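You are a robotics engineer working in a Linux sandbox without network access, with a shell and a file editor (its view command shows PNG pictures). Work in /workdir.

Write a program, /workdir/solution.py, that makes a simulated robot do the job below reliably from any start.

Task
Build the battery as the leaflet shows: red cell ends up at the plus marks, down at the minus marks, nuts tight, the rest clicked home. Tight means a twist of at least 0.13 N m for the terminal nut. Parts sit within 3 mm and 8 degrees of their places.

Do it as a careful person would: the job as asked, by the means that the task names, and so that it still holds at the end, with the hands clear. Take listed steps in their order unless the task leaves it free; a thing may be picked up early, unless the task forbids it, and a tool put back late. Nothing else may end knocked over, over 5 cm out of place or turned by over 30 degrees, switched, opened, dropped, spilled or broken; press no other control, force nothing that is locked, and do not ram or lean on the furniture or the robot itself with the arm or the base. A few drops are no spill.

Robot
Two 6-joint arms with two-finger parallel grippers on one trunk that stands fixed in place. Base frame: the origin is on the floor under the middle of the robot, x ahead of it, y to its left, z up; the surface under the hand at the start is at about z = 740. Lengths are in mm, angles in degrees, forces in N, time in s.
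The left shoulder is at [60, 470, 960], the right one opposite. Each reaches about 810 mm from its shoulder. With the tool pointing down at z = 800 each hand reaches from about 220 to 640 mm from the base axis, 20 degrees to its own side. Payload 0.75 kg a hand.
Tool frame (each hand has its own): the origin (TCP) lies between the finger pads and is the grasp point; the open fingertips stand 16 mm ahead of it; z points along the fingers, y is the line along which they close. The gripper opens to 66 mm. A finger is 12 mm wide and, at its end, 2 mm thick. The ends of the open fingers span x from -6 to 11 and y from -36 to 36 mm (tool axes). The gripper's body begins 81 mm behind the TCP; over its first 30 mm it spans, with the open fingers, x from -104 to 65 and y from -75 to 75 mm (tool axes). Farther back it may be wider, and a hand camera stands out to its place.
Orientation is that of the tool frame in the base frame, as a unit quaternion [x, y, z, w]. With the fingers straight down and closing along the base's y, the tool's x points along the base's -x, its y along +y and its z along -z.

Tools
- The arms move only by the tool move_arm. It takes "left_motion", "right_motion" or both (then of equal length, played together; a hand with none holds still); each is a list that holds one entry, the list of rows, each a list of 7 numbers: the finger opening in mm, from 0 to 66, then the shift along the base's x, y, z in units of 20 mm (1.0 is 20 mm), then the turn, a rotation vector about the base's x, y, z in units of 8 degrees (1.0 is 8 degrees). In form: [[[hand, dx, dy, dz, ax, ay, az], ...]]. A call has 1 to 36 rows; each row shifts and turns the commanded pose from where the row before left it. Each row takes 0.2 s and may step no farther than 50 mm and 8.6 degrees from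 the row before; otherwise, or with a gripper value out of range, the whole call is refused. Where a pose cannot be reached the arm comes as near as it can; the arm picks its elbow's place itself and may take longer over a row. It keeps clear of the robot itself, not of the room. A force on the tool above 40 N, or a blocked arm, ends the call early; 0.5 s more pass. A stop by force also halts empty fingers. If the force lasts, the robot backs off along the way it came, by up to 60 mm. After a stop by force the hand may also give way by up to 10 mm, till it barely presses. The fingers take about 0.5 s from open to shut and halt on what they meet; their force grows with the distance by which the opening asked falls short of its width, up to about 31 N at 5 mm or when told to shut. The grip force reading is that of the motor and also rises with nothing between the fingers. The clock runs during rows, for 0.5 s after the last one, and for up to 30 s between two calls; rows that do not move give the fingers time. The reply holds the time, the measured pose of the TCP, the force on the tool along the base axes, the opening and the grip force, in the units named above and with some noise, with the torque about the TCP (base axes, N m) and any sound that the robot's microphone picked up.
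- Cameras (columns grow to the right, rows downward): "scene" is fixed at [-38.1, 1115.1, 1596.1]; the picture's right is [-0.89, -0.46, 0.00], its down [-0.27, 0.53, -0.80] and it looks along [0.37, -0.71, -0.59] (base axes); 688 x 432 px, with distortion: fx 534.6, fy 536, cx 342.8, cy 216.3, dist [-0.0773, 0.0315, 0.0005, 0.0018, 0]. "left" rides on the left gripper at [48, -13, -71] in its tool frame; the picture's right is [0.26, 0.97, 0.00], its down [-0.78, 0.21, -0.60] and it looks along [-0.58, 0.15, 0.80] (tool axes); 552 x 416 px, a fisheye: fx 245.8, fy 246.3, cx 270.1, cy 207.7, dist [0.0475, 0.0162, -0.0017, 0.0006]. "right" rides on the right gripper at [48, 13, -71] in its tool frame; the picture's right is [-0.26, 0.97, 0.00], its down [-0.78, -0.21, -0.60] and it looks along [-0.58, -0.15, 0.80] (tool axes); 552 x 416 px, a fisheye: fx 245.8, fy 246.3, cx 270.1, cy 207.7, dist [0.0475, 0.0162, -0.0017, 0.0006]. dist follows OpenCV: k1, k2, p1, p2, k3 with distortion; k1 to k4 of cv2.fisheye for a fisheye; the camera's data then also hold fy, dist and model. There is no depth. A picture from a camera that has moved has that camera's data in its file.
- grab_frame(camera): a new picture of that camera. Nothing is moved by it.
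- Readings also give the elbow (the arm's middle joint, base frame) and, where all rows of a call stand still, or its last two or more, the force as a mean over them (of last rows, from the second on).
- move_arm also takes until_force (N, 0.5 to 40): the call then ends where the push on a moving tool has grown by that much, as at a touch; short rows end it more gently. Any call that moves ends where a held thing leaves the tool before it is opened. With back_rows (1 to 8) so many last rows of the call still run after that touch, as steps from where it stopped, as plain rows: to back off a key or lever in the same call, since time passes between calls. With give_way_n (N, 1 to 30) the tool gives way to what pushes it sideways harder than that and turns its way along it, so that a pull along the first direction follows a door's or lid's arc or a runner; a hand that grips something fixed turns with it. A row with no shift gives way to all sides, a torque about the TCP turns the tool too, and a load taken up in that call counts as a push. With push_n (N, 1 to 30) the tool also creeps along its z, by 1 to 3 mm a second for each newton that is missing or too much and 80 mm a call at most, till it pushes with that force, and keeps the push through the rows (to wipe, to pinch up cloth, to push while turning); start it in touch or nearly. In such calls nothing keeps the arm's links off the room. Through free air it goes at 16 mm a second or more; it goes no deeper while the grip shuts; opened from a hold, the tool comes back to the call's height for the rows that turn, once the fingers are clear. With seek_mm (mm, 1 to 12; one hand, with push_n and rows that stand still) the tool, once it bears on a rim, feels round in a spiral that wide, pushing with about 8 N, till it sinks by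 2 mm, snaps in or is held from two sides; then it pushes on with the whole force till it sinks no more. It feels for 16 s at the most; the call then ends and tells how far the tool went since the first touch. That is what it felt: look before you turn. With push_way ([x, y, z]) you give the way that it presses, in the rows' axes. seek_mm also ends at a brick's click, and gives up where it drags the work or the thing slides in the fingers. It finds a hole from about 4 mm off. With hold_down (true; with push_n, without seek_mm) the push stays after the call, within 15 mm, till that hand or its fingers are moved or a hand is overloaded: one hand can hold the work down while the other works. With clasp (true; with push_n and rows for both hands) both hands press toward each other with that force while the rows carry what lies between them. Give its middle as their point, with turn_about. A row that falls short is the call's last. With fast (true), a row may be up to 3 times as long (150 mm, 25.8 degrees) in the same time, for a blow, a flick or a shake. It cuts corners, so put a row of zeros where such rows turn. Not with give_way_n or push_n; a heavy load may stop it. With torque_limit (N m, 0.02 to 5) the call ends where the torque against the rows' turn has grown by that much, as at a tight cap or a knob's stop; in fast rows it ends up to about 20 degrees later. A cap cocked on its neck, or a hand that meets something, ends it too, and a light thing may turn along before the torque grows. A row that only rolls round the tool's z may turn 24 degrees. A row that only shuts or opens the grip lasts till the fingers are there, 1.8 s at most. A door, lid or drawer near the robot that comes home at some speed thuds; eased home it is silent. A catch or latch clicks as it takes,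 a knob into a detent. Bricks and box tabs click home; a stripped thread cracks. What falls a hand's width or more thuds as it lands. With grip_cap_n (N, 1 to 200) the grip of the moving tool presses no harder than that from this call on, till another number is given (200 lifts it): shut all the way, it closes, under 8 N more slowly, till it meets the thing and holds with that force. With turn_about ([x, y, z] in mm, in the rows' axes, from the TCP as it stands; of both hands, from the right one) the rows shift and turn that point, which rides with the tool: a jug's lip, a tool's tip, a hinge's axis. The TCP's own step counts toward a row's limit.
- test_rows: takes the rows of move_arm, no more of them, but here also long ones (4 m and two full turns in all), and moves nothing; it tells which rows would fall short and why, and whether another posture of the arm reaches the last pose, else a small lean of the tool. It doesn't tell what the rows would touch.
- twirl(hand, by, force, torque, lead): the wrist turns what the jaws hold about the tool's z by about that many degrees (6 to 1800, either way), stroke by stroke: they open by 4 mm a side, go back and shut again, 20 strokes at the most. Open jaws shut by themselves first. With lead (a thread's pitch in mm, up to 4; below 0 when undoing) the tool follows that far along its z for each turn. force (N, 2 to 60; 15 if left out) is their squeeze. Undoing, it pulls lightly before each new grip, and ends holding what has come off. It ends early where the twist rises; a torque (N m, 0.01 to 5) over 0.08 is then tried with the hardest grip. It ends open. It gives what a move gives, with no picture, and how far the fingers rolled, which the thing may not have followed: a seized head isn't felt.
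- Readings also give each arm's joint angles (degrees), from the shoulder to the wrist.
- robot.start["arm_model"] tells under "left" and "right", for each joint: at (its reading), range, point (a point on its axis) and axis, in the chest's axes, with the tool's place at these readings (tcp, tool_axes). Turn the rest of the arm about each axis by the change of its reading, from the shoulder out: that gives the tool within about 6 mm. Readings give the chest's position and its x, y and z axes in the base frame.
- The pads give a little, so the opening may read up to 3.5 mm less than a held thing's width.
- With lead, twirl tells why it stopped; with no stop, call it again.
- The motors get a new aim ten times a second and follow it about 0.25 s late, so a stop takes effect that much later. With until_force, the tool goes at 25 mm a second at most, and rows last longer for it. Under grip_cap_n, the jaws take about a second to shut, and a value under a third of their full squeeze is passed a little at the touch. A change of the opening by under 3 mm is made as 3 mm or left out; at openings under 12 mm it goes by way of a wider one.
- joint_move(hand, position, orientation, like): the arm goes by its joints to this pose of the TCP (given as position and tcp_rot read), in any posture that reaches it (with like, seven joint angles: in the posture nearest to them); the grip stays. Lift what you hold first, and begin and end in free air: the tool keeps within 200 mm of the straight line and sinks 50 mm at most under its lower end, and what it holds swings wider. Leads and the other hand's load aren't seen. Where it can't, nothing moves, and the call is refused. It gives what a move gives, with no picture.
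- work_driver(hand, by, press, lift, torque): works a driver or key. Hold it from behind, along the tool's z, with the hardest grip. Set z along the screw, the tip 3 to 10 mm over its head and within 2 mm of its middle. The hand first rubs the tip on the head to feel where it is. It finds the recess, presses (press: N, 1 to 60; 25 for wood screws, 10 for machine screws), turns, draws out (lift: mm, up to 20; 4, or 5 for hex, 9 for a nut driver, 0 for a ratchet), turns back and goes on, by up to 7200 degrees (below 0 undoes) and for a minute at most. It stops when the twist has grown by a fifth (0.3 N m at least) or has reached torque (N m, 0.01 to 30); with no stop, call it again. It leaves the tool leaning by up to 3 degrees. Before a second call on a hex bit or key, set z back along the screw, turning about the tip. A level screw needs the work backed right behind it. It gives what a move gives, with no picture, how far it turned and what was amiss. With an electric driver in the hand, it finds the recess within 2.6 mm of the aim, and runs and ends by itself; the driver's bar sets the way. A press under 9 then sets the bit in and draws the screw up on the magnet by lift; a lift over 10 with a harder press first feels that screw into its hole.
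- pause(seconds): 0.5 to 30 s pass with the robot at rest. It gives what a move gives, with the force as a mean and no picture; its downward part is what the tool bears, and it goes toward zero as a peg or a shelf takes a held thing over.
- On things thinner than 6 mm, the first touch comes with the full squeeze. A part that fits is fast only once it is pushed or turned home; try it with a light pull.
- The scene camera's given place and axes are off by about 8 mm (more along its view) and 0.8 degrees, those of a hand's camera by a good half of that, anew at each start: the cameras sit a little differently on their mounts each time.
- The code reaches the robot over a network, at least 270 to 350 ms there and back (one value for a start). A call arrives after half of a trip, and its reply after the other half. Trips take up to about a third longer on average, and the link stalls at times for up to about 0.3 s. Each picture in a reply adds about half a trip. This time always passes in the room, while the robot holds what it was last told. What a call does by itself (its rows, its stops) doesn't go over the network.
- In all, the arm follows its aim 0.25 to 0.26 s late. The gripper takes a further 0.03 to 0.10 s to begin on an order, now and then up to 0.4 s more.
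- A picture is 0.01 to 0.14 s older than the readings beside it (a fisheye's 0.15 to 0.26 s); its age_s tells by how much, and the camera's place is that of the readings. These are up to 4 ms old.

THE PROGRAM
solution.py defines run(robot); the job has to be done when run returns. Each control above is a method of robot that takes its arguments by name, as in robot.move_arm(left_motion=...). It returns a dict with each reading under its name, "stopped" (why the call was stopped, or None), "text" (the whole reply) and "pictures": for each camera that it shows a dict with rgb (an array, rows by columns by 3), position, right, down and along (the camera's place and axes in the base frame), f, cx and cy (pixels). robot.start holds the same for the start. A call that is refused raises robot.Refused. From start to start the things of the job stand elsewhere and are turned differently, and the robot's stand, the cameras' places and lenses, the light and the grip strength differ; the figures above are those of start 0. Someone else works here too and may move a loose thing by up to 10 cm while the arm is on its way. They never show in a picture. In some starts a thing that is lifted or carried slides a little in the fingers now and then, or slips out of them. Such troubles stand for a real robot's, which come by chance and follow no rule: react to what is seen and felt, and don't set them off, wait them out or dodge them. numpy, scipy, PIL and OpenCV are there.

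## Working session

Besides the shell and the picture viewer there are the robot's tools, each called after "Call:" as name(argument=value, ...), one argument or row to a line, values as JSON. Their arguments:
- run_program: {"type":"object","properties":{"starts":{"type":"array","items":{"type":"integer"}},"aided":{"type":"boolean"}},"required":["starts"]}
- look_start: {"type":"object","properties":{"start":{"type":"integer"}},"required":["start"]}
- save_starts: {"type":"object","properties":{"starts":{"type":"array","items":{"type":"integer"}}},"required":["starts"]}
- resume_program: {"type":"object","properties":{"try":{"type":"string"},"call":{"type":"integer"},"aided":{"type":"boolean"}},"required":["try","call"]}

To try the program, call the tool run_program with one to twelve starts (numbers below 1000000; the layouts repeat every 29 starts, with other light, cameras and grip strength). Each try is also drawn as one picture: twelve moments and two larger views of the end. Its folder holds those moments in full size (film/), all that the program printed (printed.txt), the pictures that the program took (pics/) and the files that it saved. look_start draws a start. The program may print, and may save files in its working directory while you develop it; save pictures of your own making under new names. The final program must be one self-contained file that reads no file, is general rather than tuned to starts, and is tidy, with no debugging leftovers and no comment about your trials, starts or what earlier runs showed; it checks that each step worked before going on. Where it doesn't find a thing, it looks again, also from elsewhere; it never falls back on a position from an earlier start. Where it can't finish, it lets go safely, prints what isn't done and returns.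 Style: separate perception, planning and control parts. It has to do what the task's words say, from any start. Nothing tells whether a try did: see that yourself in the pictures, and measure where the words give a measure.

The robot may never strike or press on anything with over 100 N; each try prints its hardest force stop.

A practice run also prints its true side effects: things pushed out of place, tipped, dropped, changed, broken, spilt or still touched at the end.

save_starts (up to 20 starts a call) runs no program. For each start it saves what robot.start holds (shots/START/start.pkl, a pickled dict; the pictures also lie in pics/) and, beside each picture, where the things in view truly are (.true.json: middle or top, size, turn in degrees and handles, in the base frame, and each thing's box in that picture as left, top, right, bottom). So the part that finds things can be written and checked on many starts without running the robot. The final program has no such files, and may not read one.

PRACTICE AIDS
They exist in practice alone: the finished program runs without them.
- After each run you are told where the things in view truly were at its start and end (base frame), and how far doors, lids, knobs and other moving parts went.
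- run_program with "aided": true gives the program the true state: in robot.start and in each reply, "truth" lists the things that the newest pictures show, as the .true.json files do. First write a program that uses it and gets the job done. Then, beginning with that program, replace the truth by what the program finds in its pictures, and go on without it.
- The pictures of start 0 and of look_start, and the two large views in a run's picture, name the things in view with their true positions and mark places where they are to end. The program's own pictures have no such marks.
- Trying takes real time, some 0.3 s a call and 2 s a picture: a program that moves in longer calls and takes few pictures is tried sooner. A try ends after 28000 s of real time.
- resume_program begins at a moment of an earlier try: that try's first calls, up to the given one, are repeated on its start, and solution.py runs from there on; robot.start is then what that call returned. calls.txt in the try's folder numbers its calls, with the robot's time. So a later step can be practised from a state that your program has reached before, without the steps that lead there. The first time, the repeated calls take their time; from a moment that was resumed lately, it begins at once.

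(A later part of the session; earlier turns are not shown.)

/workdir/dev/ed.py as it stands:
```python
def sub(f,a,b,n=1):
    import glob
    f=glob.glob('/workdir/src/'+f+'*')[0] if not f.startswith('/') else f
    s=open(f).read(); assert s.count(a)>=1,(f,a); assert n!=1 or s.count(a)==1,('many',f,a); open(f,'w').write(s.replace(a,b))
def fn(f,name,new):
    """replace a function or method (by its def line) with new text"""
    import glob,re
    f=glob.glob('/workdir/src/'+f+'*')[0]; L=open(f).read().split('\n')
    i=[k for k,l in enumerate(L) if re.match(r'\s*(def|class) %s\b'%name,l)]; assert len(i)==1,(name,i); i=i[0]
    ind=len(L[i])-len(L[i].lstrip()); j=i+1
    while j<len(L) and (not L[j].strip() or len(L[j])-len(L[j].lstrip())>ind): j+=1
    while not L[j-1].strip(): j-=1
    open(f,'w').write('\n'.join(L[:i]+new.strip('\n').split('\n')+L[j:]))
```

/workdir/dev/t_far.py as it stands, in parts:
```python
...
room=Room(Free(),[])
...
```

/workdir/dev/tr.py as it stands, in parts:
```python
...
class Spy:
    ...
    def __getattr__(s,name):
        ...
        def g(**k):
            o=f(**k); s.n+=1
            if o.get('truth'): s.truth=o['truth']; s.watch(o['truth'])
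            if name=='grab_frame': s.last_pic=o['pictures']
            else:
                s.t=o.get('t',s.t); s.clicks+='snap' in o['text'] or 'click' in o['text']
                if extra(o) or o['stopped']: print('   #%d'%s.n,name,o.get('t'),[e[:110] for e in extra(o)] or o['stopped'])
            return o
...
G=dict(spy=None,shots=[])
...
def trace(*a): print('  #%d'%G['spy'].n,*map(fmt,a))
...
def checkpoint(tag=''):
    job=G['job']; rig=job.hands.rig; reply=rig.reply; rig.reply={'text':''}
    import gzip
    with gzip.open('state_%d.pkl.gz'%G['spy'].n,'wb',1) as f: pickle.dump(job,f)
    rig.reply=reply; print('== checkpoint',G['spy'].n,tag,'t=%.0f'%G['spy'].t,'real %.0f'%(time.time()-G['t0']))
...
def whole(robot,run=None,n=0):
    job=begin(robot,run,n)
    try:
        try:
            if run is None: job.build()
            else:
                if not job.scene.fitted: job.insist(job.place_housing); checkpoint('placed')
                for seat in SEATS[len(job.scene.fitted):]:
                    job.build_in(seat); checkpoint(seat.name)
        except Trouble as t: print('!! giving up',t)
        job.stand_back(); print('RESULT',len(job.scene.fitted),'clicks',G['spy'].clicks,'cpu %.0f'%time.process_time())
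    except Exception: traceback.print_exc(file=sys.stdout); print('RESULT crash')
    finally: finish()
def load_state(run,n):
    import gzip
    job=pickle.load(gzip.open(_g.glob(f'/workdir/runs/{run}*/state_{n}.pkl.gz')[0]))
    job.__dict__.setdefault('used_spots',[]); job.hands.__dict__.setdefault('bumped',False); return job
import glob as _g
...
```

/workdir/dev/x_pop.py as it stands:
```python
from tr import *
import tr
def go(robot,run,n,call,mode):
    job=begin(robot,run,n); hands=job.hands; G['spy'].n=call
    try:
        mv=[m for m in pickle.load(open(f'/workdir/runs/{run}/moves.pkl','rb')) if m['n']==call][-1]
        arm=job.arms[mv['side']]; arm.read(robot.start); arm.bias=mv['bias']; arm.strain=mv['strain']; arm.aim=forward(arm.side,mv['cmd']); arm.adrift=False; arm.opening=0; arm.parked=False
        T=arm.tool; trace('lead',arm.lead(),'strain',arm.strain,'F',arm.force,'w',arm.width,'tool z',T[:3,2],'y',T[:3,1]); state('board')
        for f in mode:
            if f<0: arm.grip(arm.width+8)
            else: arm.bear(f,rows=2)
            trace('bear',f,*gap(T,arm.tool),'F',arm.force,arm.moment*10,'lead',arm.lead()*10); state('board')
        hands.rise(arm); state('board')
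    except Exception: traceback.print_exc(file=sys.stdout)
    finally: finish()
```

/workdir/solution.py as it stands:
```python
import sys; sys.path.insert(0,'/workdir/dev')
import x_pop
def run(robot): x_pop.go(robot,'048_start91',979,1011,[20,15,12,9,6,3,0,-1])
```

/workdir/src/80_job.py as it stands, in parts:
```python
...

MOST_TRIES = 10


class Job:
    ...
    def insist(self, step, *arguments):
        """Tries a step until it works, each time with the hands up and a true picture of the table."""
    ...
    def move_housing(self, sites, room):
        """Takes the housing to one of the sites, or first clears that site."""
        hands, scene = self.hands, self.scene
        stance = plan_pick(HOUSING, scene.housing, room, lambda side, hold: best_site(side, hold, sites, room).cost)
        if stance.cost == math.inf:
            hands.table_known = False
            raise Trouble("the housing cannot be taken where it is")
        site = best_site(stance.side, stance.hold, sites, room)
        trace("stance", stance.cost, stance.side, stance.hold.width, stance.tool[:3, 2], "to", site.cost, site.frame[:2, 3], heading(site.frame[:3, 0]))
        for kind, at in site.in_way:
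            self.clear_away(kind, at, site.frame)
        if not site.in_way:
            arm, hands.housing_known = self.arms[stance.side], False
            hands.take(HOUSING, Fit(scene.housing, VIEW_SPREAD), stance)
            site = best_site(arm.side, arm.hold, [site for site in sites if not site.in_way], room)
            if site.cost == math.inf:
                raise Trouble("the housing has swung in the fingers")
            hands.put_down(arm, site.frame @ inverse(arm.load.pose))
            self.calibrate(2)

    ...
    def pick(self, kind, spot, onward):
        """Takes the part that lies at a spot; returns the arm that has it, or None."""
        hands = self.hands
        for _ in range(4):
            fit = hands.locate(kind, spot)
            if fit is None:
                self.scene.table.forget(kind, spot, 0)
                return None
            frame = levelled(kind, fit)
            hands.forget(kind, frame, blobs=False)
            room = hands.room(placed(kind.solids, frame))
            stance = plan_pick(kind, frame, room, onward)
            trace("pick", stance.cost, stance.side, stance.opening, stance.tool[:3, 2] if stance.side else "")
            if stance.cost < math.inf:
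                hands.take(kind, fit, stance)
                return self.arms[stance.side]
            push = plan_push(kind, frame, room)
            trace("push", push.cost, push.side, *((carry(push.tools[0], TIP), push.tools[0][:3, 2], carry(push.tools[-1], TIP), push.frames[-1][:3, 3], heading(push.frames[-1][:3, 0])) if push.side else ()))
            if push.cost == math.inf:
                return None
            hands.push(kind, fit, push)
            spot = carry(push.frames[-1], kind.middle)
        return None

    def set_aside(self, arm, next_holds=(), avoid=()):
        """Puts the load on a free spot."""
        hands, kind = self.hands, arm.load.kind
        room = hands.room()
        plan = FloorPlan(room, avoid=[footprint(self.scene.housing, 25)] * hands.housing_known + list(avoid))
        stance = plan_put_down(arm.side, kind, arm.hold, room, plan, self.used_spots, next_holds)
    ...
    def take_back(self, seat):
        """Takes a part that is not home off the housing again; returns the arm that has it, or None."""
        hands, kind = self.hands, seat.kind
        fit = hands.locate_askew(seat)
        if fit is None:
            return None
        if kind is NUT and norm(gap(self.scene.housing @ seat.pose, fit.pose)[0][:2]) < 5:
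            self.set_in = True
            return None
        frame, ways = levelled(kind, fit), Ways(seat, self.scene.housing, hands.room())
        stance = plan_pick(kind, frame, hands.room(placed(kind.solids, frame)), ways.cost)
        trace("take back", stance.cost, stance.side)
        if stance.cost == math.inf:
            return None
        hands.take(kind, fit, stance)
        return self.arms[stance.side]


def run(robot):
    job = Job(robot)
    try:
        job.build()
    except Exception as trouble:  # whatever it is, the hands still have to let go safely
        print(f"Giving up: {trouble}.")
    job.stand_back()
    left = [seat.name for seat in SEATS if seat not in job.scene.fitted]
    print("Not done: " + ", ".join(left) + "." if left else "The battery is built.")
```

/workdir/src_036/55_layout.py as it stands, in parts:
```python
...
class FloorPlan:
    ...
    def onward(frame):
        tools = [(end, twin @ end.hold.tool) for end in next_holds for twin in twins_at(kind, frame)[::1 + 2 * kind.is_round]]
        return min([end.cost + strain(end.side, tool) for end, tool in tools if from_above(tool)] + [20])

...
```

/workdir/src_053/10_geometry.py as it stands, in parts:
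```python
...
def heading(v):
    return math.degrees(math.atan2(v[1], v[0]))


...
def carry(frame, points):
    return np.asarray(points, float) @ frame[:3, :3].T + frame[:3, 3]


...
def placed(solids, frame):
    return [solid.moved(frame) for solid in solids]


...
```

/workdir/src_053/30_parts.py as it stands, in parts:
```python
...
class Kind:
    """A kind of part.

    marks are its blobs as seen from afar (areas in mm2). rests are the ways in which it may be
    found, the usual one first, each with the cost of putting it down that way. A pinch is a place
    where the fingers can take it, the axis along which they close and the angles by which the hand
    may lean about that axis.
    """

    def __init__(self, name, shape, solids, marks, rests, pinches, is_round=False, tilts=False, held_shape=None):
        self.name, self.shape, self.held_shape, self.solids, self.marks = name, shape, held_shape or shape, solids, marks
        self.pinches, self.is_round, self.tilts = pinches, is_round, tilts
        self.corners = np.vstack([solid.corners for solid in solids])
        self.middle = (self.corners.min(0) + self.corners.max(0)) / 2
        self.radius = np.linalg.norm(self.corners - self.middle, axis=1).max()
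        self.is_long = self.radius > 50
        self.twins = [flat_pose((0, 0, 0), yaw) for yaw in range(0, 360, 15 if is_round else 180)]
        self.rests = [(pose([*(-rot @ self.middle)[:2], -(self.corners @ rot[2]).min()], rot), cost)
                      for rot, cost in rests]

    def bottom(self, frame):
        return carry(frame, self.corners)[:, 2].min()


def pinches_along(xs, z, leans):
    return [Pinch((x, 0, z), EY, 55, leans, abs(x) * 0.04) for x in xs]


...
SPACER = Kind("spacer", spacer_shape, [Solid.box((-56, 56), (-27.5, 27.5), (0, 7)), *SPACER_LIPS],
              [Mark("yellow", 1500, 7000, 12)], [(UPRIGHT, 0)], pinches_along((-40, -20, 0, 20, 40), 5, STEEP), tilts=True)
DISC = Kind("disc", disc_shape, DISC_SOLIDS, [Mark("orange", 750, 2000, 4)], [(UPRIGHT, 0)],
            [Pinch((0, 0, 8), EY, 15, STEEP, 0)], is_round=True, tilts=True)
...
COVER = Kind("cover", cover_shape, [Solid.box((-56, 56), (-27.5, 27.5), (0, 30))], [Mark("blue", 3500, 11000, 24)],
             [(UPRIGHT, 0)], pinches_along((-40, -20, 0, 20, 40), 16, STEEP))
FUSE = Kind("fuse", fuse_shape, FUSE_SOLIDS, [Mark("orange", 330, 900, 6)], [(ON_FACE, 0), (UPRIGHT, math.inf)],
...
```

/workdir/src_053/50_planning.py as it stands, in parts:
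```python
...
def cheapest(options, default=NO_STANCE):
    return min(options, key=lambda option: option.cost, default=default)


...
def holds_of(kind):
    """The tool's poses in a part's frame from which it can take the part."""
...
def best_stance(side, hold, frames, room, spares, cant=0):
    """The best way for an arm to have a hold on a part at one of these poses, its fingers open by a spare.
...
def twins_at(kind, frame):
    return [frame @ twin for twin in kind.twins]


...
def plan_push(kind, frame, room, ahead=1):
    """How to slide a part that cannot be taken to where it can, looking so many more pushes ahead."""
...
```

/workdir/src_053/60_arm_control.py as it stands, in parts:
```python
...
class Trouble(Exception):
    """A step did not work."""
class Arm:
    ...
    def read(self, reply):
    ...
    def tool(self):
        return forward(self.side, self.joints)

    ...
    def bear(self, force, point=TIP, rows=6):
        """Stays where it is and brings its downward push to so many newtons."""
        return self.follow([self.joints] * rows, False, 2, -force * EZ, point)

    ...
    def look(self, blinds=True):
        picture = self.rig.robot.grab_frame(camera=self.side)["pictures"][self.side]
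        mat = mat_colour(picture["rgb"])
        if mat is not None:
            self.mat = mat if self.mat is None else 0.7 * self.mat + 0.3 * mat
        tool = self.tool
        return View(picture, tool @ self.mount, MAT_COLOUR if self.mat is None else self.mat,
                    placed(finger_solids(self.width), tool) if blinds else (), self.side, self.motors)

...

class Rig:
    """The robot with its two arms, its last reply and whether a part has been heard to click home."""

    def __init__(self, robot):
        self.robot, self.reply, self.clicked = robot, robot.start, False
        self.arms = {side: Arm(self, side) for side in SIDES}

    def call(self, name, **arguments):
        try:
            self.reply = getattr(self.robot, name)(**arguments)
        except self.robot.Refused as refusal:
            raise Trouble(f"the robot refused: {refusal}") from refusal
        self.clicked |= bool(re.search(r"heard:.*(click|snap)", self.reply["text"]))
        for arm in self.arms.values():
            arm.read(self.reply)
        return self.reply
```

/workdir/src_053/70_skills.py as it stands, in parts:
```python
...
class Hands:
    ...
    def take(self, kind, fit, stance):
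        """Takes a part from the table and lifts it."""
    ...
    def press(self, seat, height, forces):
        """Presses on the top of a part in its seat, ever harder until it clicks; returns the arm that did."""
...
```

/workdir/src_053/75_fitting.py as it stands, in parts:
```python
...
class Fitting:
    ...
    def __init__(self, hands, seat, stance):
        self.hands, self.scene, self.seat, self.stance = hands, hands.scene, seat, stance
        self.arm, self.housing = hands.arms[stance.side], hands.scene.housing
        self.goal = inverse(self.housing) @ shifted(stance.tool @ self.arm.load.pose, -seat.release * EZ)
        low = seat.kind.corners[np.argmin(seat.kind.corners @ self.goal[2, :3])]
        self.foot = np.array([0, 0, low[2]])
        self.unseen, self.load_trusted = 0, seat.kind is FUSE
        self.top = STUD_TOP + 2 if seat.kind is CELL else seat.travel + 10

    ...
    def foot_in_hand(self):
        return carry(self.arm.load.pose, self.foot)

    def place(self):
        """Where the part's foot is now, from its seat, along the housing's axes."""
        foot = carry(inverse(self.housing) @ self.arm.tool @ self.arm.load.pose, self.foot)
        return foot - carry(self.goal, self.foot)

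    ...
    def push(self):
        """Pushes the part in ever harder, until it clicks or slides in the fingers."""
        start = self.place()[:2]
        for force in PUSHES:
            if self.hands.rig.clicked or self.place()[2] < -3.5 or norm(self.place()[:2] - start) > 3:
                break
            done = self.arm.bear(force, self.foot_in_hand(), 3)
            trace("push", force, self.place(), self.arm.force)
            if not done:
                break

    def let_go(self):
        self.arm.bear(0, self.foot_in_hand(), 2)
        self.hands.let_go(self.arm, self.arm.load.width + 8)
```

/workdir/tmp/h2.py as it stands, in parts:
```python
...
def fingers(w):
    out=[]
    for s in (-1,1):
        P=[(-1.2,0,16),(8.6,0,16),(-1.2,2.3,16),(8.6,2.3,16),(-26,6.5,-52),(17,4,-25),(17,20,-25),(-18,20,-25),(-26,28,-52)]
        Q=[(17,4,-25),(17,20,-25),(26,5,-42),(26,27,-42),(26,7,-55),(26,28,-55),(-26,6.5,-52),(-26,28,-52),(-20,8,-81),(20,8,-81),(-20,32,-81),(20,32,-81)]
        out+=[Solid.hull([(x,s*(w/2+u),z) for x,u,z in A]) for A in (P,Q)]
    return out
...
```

```bash
cd /workdir/dev; cat > /tmp/e1.py <<'EOF'
from ed import *
fn('60','Rig','''
class Rig:
    """The robot with its two arms, its last reply and what has been heard.

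    clicked tells whether the part in work is home, latched how many parts are in all.
    """

    def __init__(self, robot):
        self.robot, self.reply, self.clicked, self.latched = robot, robot.start, False, 0
        self.arms = {side: Arm(self, side) for side in SIDES}

    def ask(self, name, **arguments):
        """Calls the robot and listens: a latch clicks as it takes, and pops as it lets go."""
        try:
            reply = getattr(self.robot, name)(**arguments)
        except self.robot.Refused as refusal:
            raise Trouble(f"the robot refused: {refusal}") from refusal
        heard = " ".join(re.findall(r"heard:.*", reply.get("text", "")))
        change = len(re.findall("click|snap", heard)) - heard.count("pop")
        self.clicked, self.latched = self.clicked + change > 0, self.latched + change
        return reply

    def call(self, name, **arguments):
        self.reply = self.ask(name, **arguments)
        for arm in self.arms.values():
            arm.read(self.reply)
        return self.reply
''')
sub('60','self.rig.robot.grab_frame(camera=self.side)','self.rig.ask("grab_frame", camera=self.side)')
sub('75','self.unseen, self.load_trusted = 0, seat.kind is FUSE','self.unseen, self.load_trusted, self.shortfall = 0, seat.kind is FUSE, 0.0')
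sub('75','''            trace("push", force, self.place(), self.arm.force)
            if not done:
                break
''','''            trace("push", force, self.place(), self.arm.force)
            if not done:
                break
            self.shortfall = force - self.arm.force[2]
''')
fn('75','let_go','''
    def let_go(self):
        """Opens the fingers. The slightest pull undoes a latch, so the hand still bears on a part that has one."""
        arm = self.arm
        arm.bear(np.clip(6 + self.shortfall, 5, 16) if self.seat.clicks else 0, self.foot_in_hand(), 2)
        trace("release", self.place(), arm.force)
        self.hands.let_go(arm, arm.load.width + 8)
        if self.seat.clicks:
            arm.bear(0, rows=1)
        trace("released", arm.tool[2, 3], arm.force)
''')
sub('80','''            checkpoint(seat.name)

    def build_in''','''            checkpoint(seat.name)
        for seat in reversed(LATCHES):
            self.insist(self.secure, seat)

    def build_in''')
sub('80','MOST_TRIES = 10\n','MOST_TRIES = 10\nLATCHES = [seat for seat in SEATS if seat.clicks]\n')
sub('80','''        return self.arms[stance.side]


def run(robot):''','''        return self.arms[stance.side]

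    def secure(self, seat):
        """Presses a part home once more if some part has been heard to pop out since it was fitted."""
        if self.hands.rig.latched < len(LATCHES):
            self.hands.rig.clicked = False
            self.hands.press(seat, 1, PRESSES)

    def not_done(self):
        left = [seat.name for seat in SEATS if seat not in self.scene.fitted]
        return left or ["a part has popped out again"] * (self.hands.rig.latched < len(LATCHES))


def run(robot):''')
sub('80','''    left = [seat.name for seat in SEATS if seat not in job.scene.fitted]
    print(''','''    left = job.not_done()
    print(''')
sub('/workdir/dev/tr.py',"s.clicks+='snap' in o['text'] or 'click' in o['text']","s.clicks+=('snap' in o['text'] or 'click' in o['text'])-('heard: pop' in o['text'])")
sub('/workdir/dev/tr.py',"job.hands.__dict__.setdefault('bumped',False);","job.hands.__dict__.setdefault('bumped',False); job.hands.rig.__dict__.setdefault('latched',sum(s.clicks for s in job.scene.fitted));")
sub('/workdir/dev/tr.py',"""                    job.build_in(seat); checkpoint(seat.name)
        except""","""                    job.build_in(seat); checkpoint(seat.name)
                for seat in reversed(LATCHES): job.insist(job.secure,seat)
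        except""")
sub('/workdir/dev/tr.py',"'clicks',G['spy'].clicks,'cpu","'clicks',G['spy'].clicks,job.not_done(),'cpu")
EOF
PYTHONPATH=. python /tmp/e1.py; grep -n "rig.robot\|\.robot\." ../src/*.py; cat t_cant.py | head -40; cat lib.py | head -30
```

```text
../src/60_arm_control.py:202:        except self.robot.Refused as refusal:
import glob,re,numpy as np,collections
R=collections.Counter()
for d in sorted(glob.glob('/workdir/runs/0[3-9]*_start*')):
    if int(d.split('/')[-1][:3])<36: continue
    try: L=open(d+'/log.txt').read().split('\n')
    except: continue
    kind=None
    for i,l in enumerate(L):
        m=re.search(r'(hover|offered) (\w+)',l)
        if m: kind=m.group(2)
        m=re.search(r' grip ([\d.]+) ([\d.]+) \[(.*)\]',l)
        if m:
            o=np.array(m.group(3).split(),float); c=5*round(abs(o[3])/5)
            if c or 'missed' in L[i+1]: R[kind,float(m.group(2)),c,'missed' in L[i+1]]+=1
for k in sorted(R): print(k,R[k])
"""all of src/ in one namespace, for development"""
import glob as _g, pickle, json, time, sys
for _f in sorted(_g.glob('/workdir/src/*.py')):
    exec(compile(open(_f).read(),_f,'exec'))
np.set_printoptions(precision=2,suppress=True,linewidth=170)
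def read_pose(o,h): return pose(o[h+'_position'],Rotation.from_quat(o[h+'_tcp_rot']).as_matrix())
def pic_pose(p):
    u,_,v=np.linalg.svd(np.column_stack([p['right'],p['down'],p['along']])); return pose(p['position'],u@v)
def draw(view,sets,scale=2,crop=None,gamma=.8):
    im=(255*np.clip(view.rgb/255,0,1)**gamma).astype(np.uint8)
    im=cv2.resize(im,None,fx=scale,fy=scale,interpolation=cv2.INTER_CUBIC)
    for uv,col in sets:
        for u in uv:
            if np.isfinite(u).all() and abs(u).max()<5000: cv2.circle(im,tuple(int(round(x)) for x in ((u+.5)*scale-.5)*8),9,col,-1,cv2.LINE_AA,3)
    if crop is not None:
        x0,y0,x1,y1=[int(c*scale) for c in crop]; im=im[max(y0,0):y1,max(x0,0):x1]
    return im
def sheet(ims,cols=2,out='/workdir/tmp/a.png'):
    h=max(i.shape[0] for i in ims); w=max(i.shape[1] for i in ims)
    W=np.zeros((h*((len(ims)+cols-1)//cols),w*min(cols,len(ims)),3),np.uint8)
    for k,i in enumerate(ims): W[k//cols*h:k//cols*h+i.shape[0],k%cols*w:k%cols*w+i.shape[1]]=i
    cv2.imwrite(out,W[...,::-1])
PAL=[(220,0,0),(0,150,0),(0,0,230),(200,140,0),(170,0,200),(0,160,170),(90,90,90)]
def plot(series,w=320,h=300,title='',bold=None):
    """series: list of (x,y)"""
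    im=np.full((h,w,3),255,np.uint8)
    X=np.concatenate([s[0] for s in series]); Y=np.concatenate([s[1] for s in series])
    x0,x1,y0,y1=np.nanmin(X),np.nanmax(X)+1e-6,np.nanmin(Y),np.nanmax(Y)+1e-6
    f=lambda x,y:(int(35+(x-x0)/(x1-x0)*(w-45)),int(h-20-(y-y0)/(y1-y0)*(h-40)))
    def ticks(a,b):
```

```bash
cd /workdir/dev; python t_cant.py; cat t_far.py | head -60
```

```text
('cap', 15.0, 15, False) 2
('cap', 26.0, 10, False) 2
('cover', 55.0, 5, False) 13
('cover', 55.0, 10, False) 18
('cover', 55.0, 15, False) 4
('cover', 55.0, 15, True) 6
('fuse', 29.0, 5, False) 1
('housing', 55.0, 5, False) 4
('housing', 55.0, 10, False) 4
('spacer', 55.0, 5, False) 8
('spacer', 55.0, 10, False) 1
('spacer', 55.0, 10, True) 7
from lib import *
import tr
class Free:
    def free(s,p): return np.ones(len(p),bool)
room=Room(Free(),[])
for kind in (DISC,NUT,CAP,FUSE,SPACER,COVER):
  for x,y in [(600,0),(615,0),(633,-2),(650,0),(670,0),(690,-60),(720,-150),(760,-260)]:
    out=[]
    for yaw in ((0,) if kind.is_round else (0,45,90,135)):
        frame=flat_pose((x,y,TABLE),yaw)@kind.rests[0][0]; t=time.time()
        r=Room(Free(),[],placed(kind.solids,frame)); st=plan_pick(kind,frame,r,lambda *_:0)
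        if st.cost<math.inf: out.append('pick %.0f'%st.cost); continue
        p=plan_push(kind,frame,r)
        out.append('PUSH %.0f %s'%(p.cost,np.round(carry(p.frames[-1],kind.middle)[:2]-[x,y])) if p.side else 'NONE')
    print(kind.name,x,y,'d %.0f'%norm([x-60,470-abs(y)]),out,flush=True)
```

```bash
cd /workdir/dev; cat > /tmp/e2.py <<'EOF'
from ed import *
fn('50','plan_pick','''
def plan_pick(kind, frame, room, onward, last_resort=False):
    """The best stance for taking a part; onward(side, hold) is the cost of what follows."""
    best, onward_costs = NO_STANCE, {}
    for least, cants in ((0, (0,)), (5, (-5, 5, -10, 10)), (15, (-15, 15))):
        if best.cost > PUT_DOWN_COST + 4 * least or (kind.is_long and least < 15):
            stances = [best_stance(side, hold, twins_at(kind, frame), room, (14, 9), cant)
                       for side, hold, cant in itertools.product(SIDES, holds_of(kind), cants)
                       if last_resort or abs(cant) <= kind.most_cant]
            for stance in sorted(stances, key=lambda stance: stance.cost):
                if stance.cost < best.cost:
                    key = stance.side, id(stance.hold)
                    if key not in onward_costs:
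                        onward_costs[key] = onward(stance.side, stance.hold)
                    best = cheapest([best, stance._replace(cost=stance.cost + onward_costs[key])])
    return best
''')
sub('30','''    may lean about that axis.
    """

    def __init__(self, name, shape, solids, marks, rests, pinches, is_round=False, tilts=False, held_shape=None):
        self.name, self.shape, self.held_shape, self.solids, self.marks = name, shape, held_shape or shape, solids, marks
        self.pinches, self.is_round, self.tilts = pinches, is_round, tilts
''','''    may lean about that axis. Across it the hand may lean by most_cant.
    """

    def __init__(self, name, shape, solids, marks, rests, pinches, is_round=False, tilts=False, held_shape=None,
                 most_cant=15):
        self.name, self.shape, self.held_shape, self.solids = name, shape, held_shape or shape, solids
        self.marks, self.pinches, self.is_round, self.tilts, self.most_cant = marks, pinches, is_round, tilts, most_cant
''')
sub('30','''[(UPRIGHT, 0)], pinches_along((-40, -20, 0, 20, 40), 5, STEEP), tilts=True)''','''[(UPRIGHT, 0)], pinches_along((-40, -20, 0, 20, 40), 5, STEEP),
              tilts=True, most_cant=5)''')
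sub('30','''pinches_along((-40, -20, 0, 20, 40), 16, STEEP))''','''pinches_along((-40, -20, 0, 20, 40), 16, STEEP), most_cant=10)''')
sub('80','''            if stance.cost < math.inf:
                hands.take(kind, fit, stance)
                return self.arms[stance.side]
            push = plan_push(kind, frame, room)
            trace("push", push.cost, push.side, *((carry(push.tools[0], TIP), push.tools[0][:3, 2], carry(push.tools[-1], TIP), push.frames[-1][:3, 3], heading(push.frames[-1][:3, 0])) if push.side else ()))
            if push.cost == math.inf:
                return None
            hands.push(kind, fit, push)
            spot = carry(push.frames[-1], kind.middle)
        return None
''','''            if stance.cost == math.inf:
                push = plan_push(kind, frame, room)
                trace("push", push.cost, push.side, *((carry(push.tools[0], TIP), push.tools[0][:3, 2], carry(push.tools[-1], TIP), push.frames[-1][:3, 3], heading(push.frames[-1][:3, 0])) if push.side else ()))
                if push.cost < math.inf:
                    hands.push(kind, fit, push)
                    spot = carry(push.frames[-1], kind.middle)
                    continue
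                stance = plan_pick(kind, frame, room, onward, last_resort=True)
            if stance.cost == math.inf:
                return None
            hands.take(kind, fit, stance)
            return self.arms[stance.side]
        return None
''')
sub('80','''stance = plan_pick(kind, frame, hands.room(placed(kind.solids, frame)), ways.cost)''','''stance = plan_pick(kind, frame, hands.room(placed(kind.solids, frame)), ways.cost, last_resort=True)''')
EOF
PYTHONPATH=. python /tmp/e2.py; grep -n "cant_sets" *.py ../src/*.py; sed -i 's/for kind in (DISC,NUT,CAP,FUSE,SPACER,COVER)/for kind in (SPACER,COVER)/' t_far.py; time python t_far.py; grep -l "missed the spacer\|missed the cover" ../runs/0[45]*/log.txt
```

```text
spacer 600 0 d 716 ['pick 8', 'pick 4', 'PUSH 6 [-20.  -5.]', 'pick 4']
spacer 615 0 d 727 ['PUSH 6 [-18. -19.]', 'pick 5', 'PUSH 7 [-20.  -5.]', 'pick 5']
spacer 633 -2 d 740 ['PUSH 7 [-18. -19.]', 'pick 5', 'PUSH 7 [-34. -28.]', 'pick 5']
spacer 650 0 d 754 ['PUSH 9 [-44.  22.]', 'pick 7', 'PUSH 9 [-34.  -6.]', 'pick 7']
spacer 670 0 d 770 ['PUSH 10 [-28.  34.]', 'PUSH 10 [-23. -18.]', 'NONE', 'PUSH 10 [-23.  18.]']
spacer 690 -60 d 752 ['PUSH 8 [-18. -19.]', 'pick 6', 'PUSH 9 [-34.  -6.]', 'NONE']
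spacer 720 -150 d 733 ['pick 6', 'pick 6', 'PUSH 9 [-49. -37.]', 'PUSH 7 [-37. -31.]']
spacer 760 -260 d 731 ['pick 7', 'pick 12', 'PUSH 17 [-48.  -4.]', 'PUSH 11 [-29. -20.]']
cover 600 0 d 716 ['pick 6', 'pick 4', 'pick 8', 'pick 4']
cover 615 0 d 727 ['pick 7', 'pick 4', 'PUSH 8 [ 26. -16.]', 'pick 4']
cover 633 -2 d 740 ['pick 8', 'pick 5', 'PUSH 11 [ -0. -37.]', 'pick 5']
cover 650 0 d 754 ['PUSH 9 [ -6. -14.]', 'pick 5', 'PUSH 14 [-3. 41.]', 'pick 5']
cover 670 0 d 770 ['PUSH 12 [ -6. -14.]', 'pick 7', 'NONE', 'pick 7']
cover 690 -60 d 752 ['pick 8', 'pick 5', 'PUSH 48 [-3. 41.]', 'PUSH 64 [ 24. -15.]']
cover 720 -150 d 733 ['pick 5', 'pick 5', 'PUSH 33 [ 3. 52.]', 'PUSH 37 [-31.  59.]']
cover 760 -260 d 731 ['pick 6', 'pick 11', 'PUSH 48 [13. 73.]', 'PUSH 39 [ 39. -34.]']
../runs/044_start61/log.txt
../runs/048_start101/log.txt
../runs/048_start105/log.txt
../runs/053_start119/log.txt
../runs/053_start126/log.txt
real	1m43.357s
user	1m43.130s
sys	0m0.065s
```

```bash
cd /workdir; printf "import sys; sys.path.insert(0,'/workdir/dev')\nimport tr\ndef run(robot): tr.whole(robot,'048_start91',979)\n" > solution.py
```

```text
(no output)
```

Call:
resume_program(
  try="048_start91",
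  call=979,
  aided=true,
)

```text
start 91: the program ran to its end; ended at 2177 s after 86 calls; force stops 0; side effects: none; picture: runs/055_start91/film.png
truly, at the start (base frame, mm): battery housing middle [587.0, 79.0, 786.0], turned -70.0 degrees; battery cell middle [579.0, 469.0, 775.0], turned -1.0 degrees; battery cell middle [296.0, 277.0, 775.0], turned -120.0 degrees; battery cell middle [344.0, 346.0, 775.0], turned -65.0 degrees; battery cell middle [282.0, 215.0, 775.0], turned -83.0 degrees; battery cell middle [578.0, 400.0, 775.0], turned -169.0 degrees; battery cell middle [496.0, 350.0, 779.0], turned -90.0 degrees; battery cell middle [496.0, 300.0, 779.0], turned -90.0 degrees; battery cell middle [498.0, 64.0, 775.0], turned 117.0 degrees; cell spacer middle [370.0, 160.0, 746.0], turned -179.0 degrees; copper contact disc middle [610.0, -333.0, 746.0], turned -80.0 degrees; copper contact disc middle [306.0, -309.0, 746.0], turned -91.0 degrees; terminal nut middle [414.0, -39.0, 747.0], turned 157.0 degrees; terminal nut middle [467.0, -73.0, 761.0], turned 111.0 degrees; battery cover middle [328.0, 26.0, 755.0], turned -124.0 degrees; balance board middle [534.0, -220.0, 762.0], turned -93.0 degrees
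truly, at the end (base frame, mm): battery housing middle [303.0, -18.0, 786.0], turned -61.0 degrees; battery cell middle [269.0, 19.0, 779.0], turned 89.0 degrees; battery cell middle [279.0, 54.0, 779.0], turned 180.0 degrees; battery cell middle [305.0, 6.0, 779.0], turned -158.0 degrees; battery cell middle [282.0, -6.0, 779.0], turned -84.0 degrees; battery cell middle [294.0, -28.0, 779.0], turned 156.0 degrees; battery cell middle [317.0, -16.0, 779.0], turned 73.0 degrees; battery cell middle [256.0, 42.0, 779.0], turned 113.0 degrees; cell spacer middle [287.0, 13.0, 810.0], turned 119.0 degrees; copper contact disc middle [273.0, 37.0, 819.0], turned -120.0 degrees; terminal nut middle [274.0, 36.0, 832.0], turned 127.0 degrees; terminal nut middle [300.0, -11.0, 832.0], turned 136.0 degrees; battery cover middle [287.0, 13.0, 827.0], turned -61.0 degrees; balance board middle [331.0, -69.0, 787.0], turned -62.0 degrees; blade fuse middle [322.0, -50.0, 789.0], turned -61.0 degrees; socket cap middle [341.0, -87.0, 792.0], turned -62.0 degrees
```

```bash
cd /workdir; grep -h "push\|release\|heard\|RESULT\|!!\|press" runs/055_start91/log.txt | cut -c1-170;  printf "import sys; sys.path.insert(0,'/workdir/dev')\nimport tr\ndef run(robot): tr.whole(robot,'048_start110',812)\n" > solution.py
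```

```text
  #1012 push 9 [-0.1 0.0 0.0] [2.1 2.8 6.9]
  #1013 push 15 [0.3 -0.3 0.1] [-0.9 -1.9 7.9]
  #1014 push 20 [0.3 -0.3 -0.0] [0.0 1.4 14.3]
   #1015 move_arm 2092.5 ['heard: snap']
  #1015 push 25 [0.3 -0.1 -0.6] [1.1 1.6 17.8]
  #1016 release [0.2 0.1 -0.8] [1.0 2.3 9.7]
  #1018 released 807.9 [-0.5 -1.3 -2.1]
  #1054 push 9 [-0.8 -0.1 -1.3] [-1.1 -0.2 8.1]
   #1055 move_arm 2160.3 ['heard: snap']
  #1055 push 15 [-0.9 0.3 -1.8] [-1.1 -0.1 14.0]
  #1056 release [-1.0 0.3 -1.9] [-0.7 0.3 7.2]
  #1058 released 804.1 [-1.7 -1.3 -0.2]
RESULT 17 clicks 2 [] cpu 5
```

Call:
resume_program(
  try="048_start110",
  call=812,
  aided=true,
)

```text
start 110: the program ran to its end; ended at 2068 s after 170 calls; force stops 0; side effects: none; picture: runs/056_start110/film.png
truly, at the start (base frame, mm): battery housing middle [555.0, -2.0, 786.0], turned -173.0 degrees; battery cell middle [460.0, 430.0, 775.0], turned 93.0 degrees; battery cell middle [287.0, 232.0, 775.0], turned -91.0 degrees; battery cell middle [297.0, 191.0, 775.0], turned 69.0 degrees; battery cell middle [439.0, 82.0, 775.0], turned 63.0 degrees; battery cell middle [496.0, 350.0, 779.0], turned -90.0 degrees; battery cell middle [496.0, 300.0, 779.0], turned -90.0 degrees; battery cell middle [496.0, 250.0, 779.0], turned -90.0 degrees; battery cell middle [369.0, 72.0, 775.0], turned -97.0 degrees; cell spacer middle [591.0, 223.0, 758.0], turned 104.0 degrees; copper contact disc middle [406.0, -377.0, 746.0], turned 165.0 degrees; copper contact disc middle [341.0, -66.0, 746.0], turned -153.0 degrees; terminal nut middle [371.0, -245.0, 747.0], turned 23.0 degrees; terminal nut middle [452.0, -256.0, 761.0], turned -178.0 degrees; battery cover middle [679.0, -253.0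, 755.0], turned 138.0 degrees; balance board middle [507.0, -282.0, 762.0], turned -92.0 degrees
truly, at the end (base frame, mm): battery housing middle [294.0, -27.0, 786.0], turned -69.0 degrees; battery cell middle [307.0, -27.0, 779.0], turned 61.0 degrees; battery cell middle [274.0, -12.0, 779.0], turned -101.0 degrees; battery cell middle [299.0, -3.0, 779.0], turned -2.0 degrees; battery cell middle [279.0, 48.0, 779.0], turned -23.0 degrees; battery cell middle [283.0, -35.0, 779.0], turned 155.0 degrees; battery cell middle [264.0, 15.0, 779.0], turned 110.0 degrees; battery cell middle [255.0, 38.0, 779.0], turned -114.0 degrees; cell spacer middle [281.0, 6.0, 810.0], turned 111.0 degrees; copper contact disc middle [291.0, -19.0, 819.0], turned -149.0 degrees; copper contact disc middle [272.0, 31.0, 819.0], turned -169.0 degrees; terminal nut middle [271.0, 31.0, 832.0], turned 57.0 degrees; terminal nut middle [291.0, -19.0, 832.0], turned 82.0 degrees; battery cover middle [281.0, 6.0, 827.0], turned -69.0 degrees; balance board middle [315.0, -81.0, 787.0], turned -69.0 degrees; blade fuse middle [308.0, -61.0, 789.0], turned -70.0 degrees
```

```bash
cd /workdir; grep -h "push\|release\|heard\|RESULT\|!!\|press" runs/056_start110/log.txt | cut -c1-170;  printf "import sys; sys.path.insert(0,'/workdir/dev')\nimport tr\ndef run(robot): tr.whole(robot)\n" > solution.py
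```

```text
  #844 push 9 [-1.3 -0.3 1.2] [-0.7 -1.1 11.4]
  #845 push 15 [-1.2 0.6 0.5] [1.8 3.0 16.0]
   #846 move_arm 1810.7 ['heard: snap']
  #846 push 20 [-1.4 1.0 -0.9] [-0.8 -0.7 19.2]
  #847 release [-1.4 1.0 -0.7] [-2.0 -2.2 7.6]
  #849 released 835.0 [-2.1 -2.7 -0.4]
  #902 push 9 [-0.3 0.6 4.4] [-1.3 -1.9 14.0]
   #903 move_arm 1918.1 ['heard: snap']
  #903 push 15 [-0.1 0.4 -0.1] [0.6 0.7 13.8]
  #904 release [-0.1 0.4 0.0] [0.5 1.0 7.2]
  #906 released 802.1 [1.3 1.2 -0.9]
  #937 push 9 [0.2 0.6 0.4] [0.7 0.6 4.0]
  #938 push 15 [0.3 0.7 0.2] [0.8 1.4 10.0]
  #939 push 20 [0.1 0.6 0.1] [0.9 2.1 14.4]
   #940 move_arm 1986.0 ['heard: snap']
  #940 push 25 [-0.1 -0.2 -1.1] [-0.6 0.0 17.0]
  #941 release [-0.1 -0.2 -1.0] [-0.4 0.3 8.5]
  #943 released 807.1 [0.1 0.1 -3.1]
  #968 push 9 [-2.2 -0.9 -2.8] [-1.1 0.5 10.0]
  #969 push 15 [-2.2 -1.1 -3.1] [-0.3 0.3 16.1]
  #970 push 20 [-2.2 -1.2 -3.3] [1.1 1.9 19.4]
  #971 push 25 [-2.2 -1.1 -3.3] [2.2 3.3 22.7]
  #972 push 30 [-2.3 -1.4 -4.3] [-0.2 1.6 25.1]
   #973 move_arm 2051.8 ['heard: snap']
  #973 release [-2.3 -1.1 -4.2] [-0.4 0.8 11.6]
  #975 released 801.6 [-1.3 -1.1 2.3]
RESULT 17 clicks 4 [] cpu 16
```

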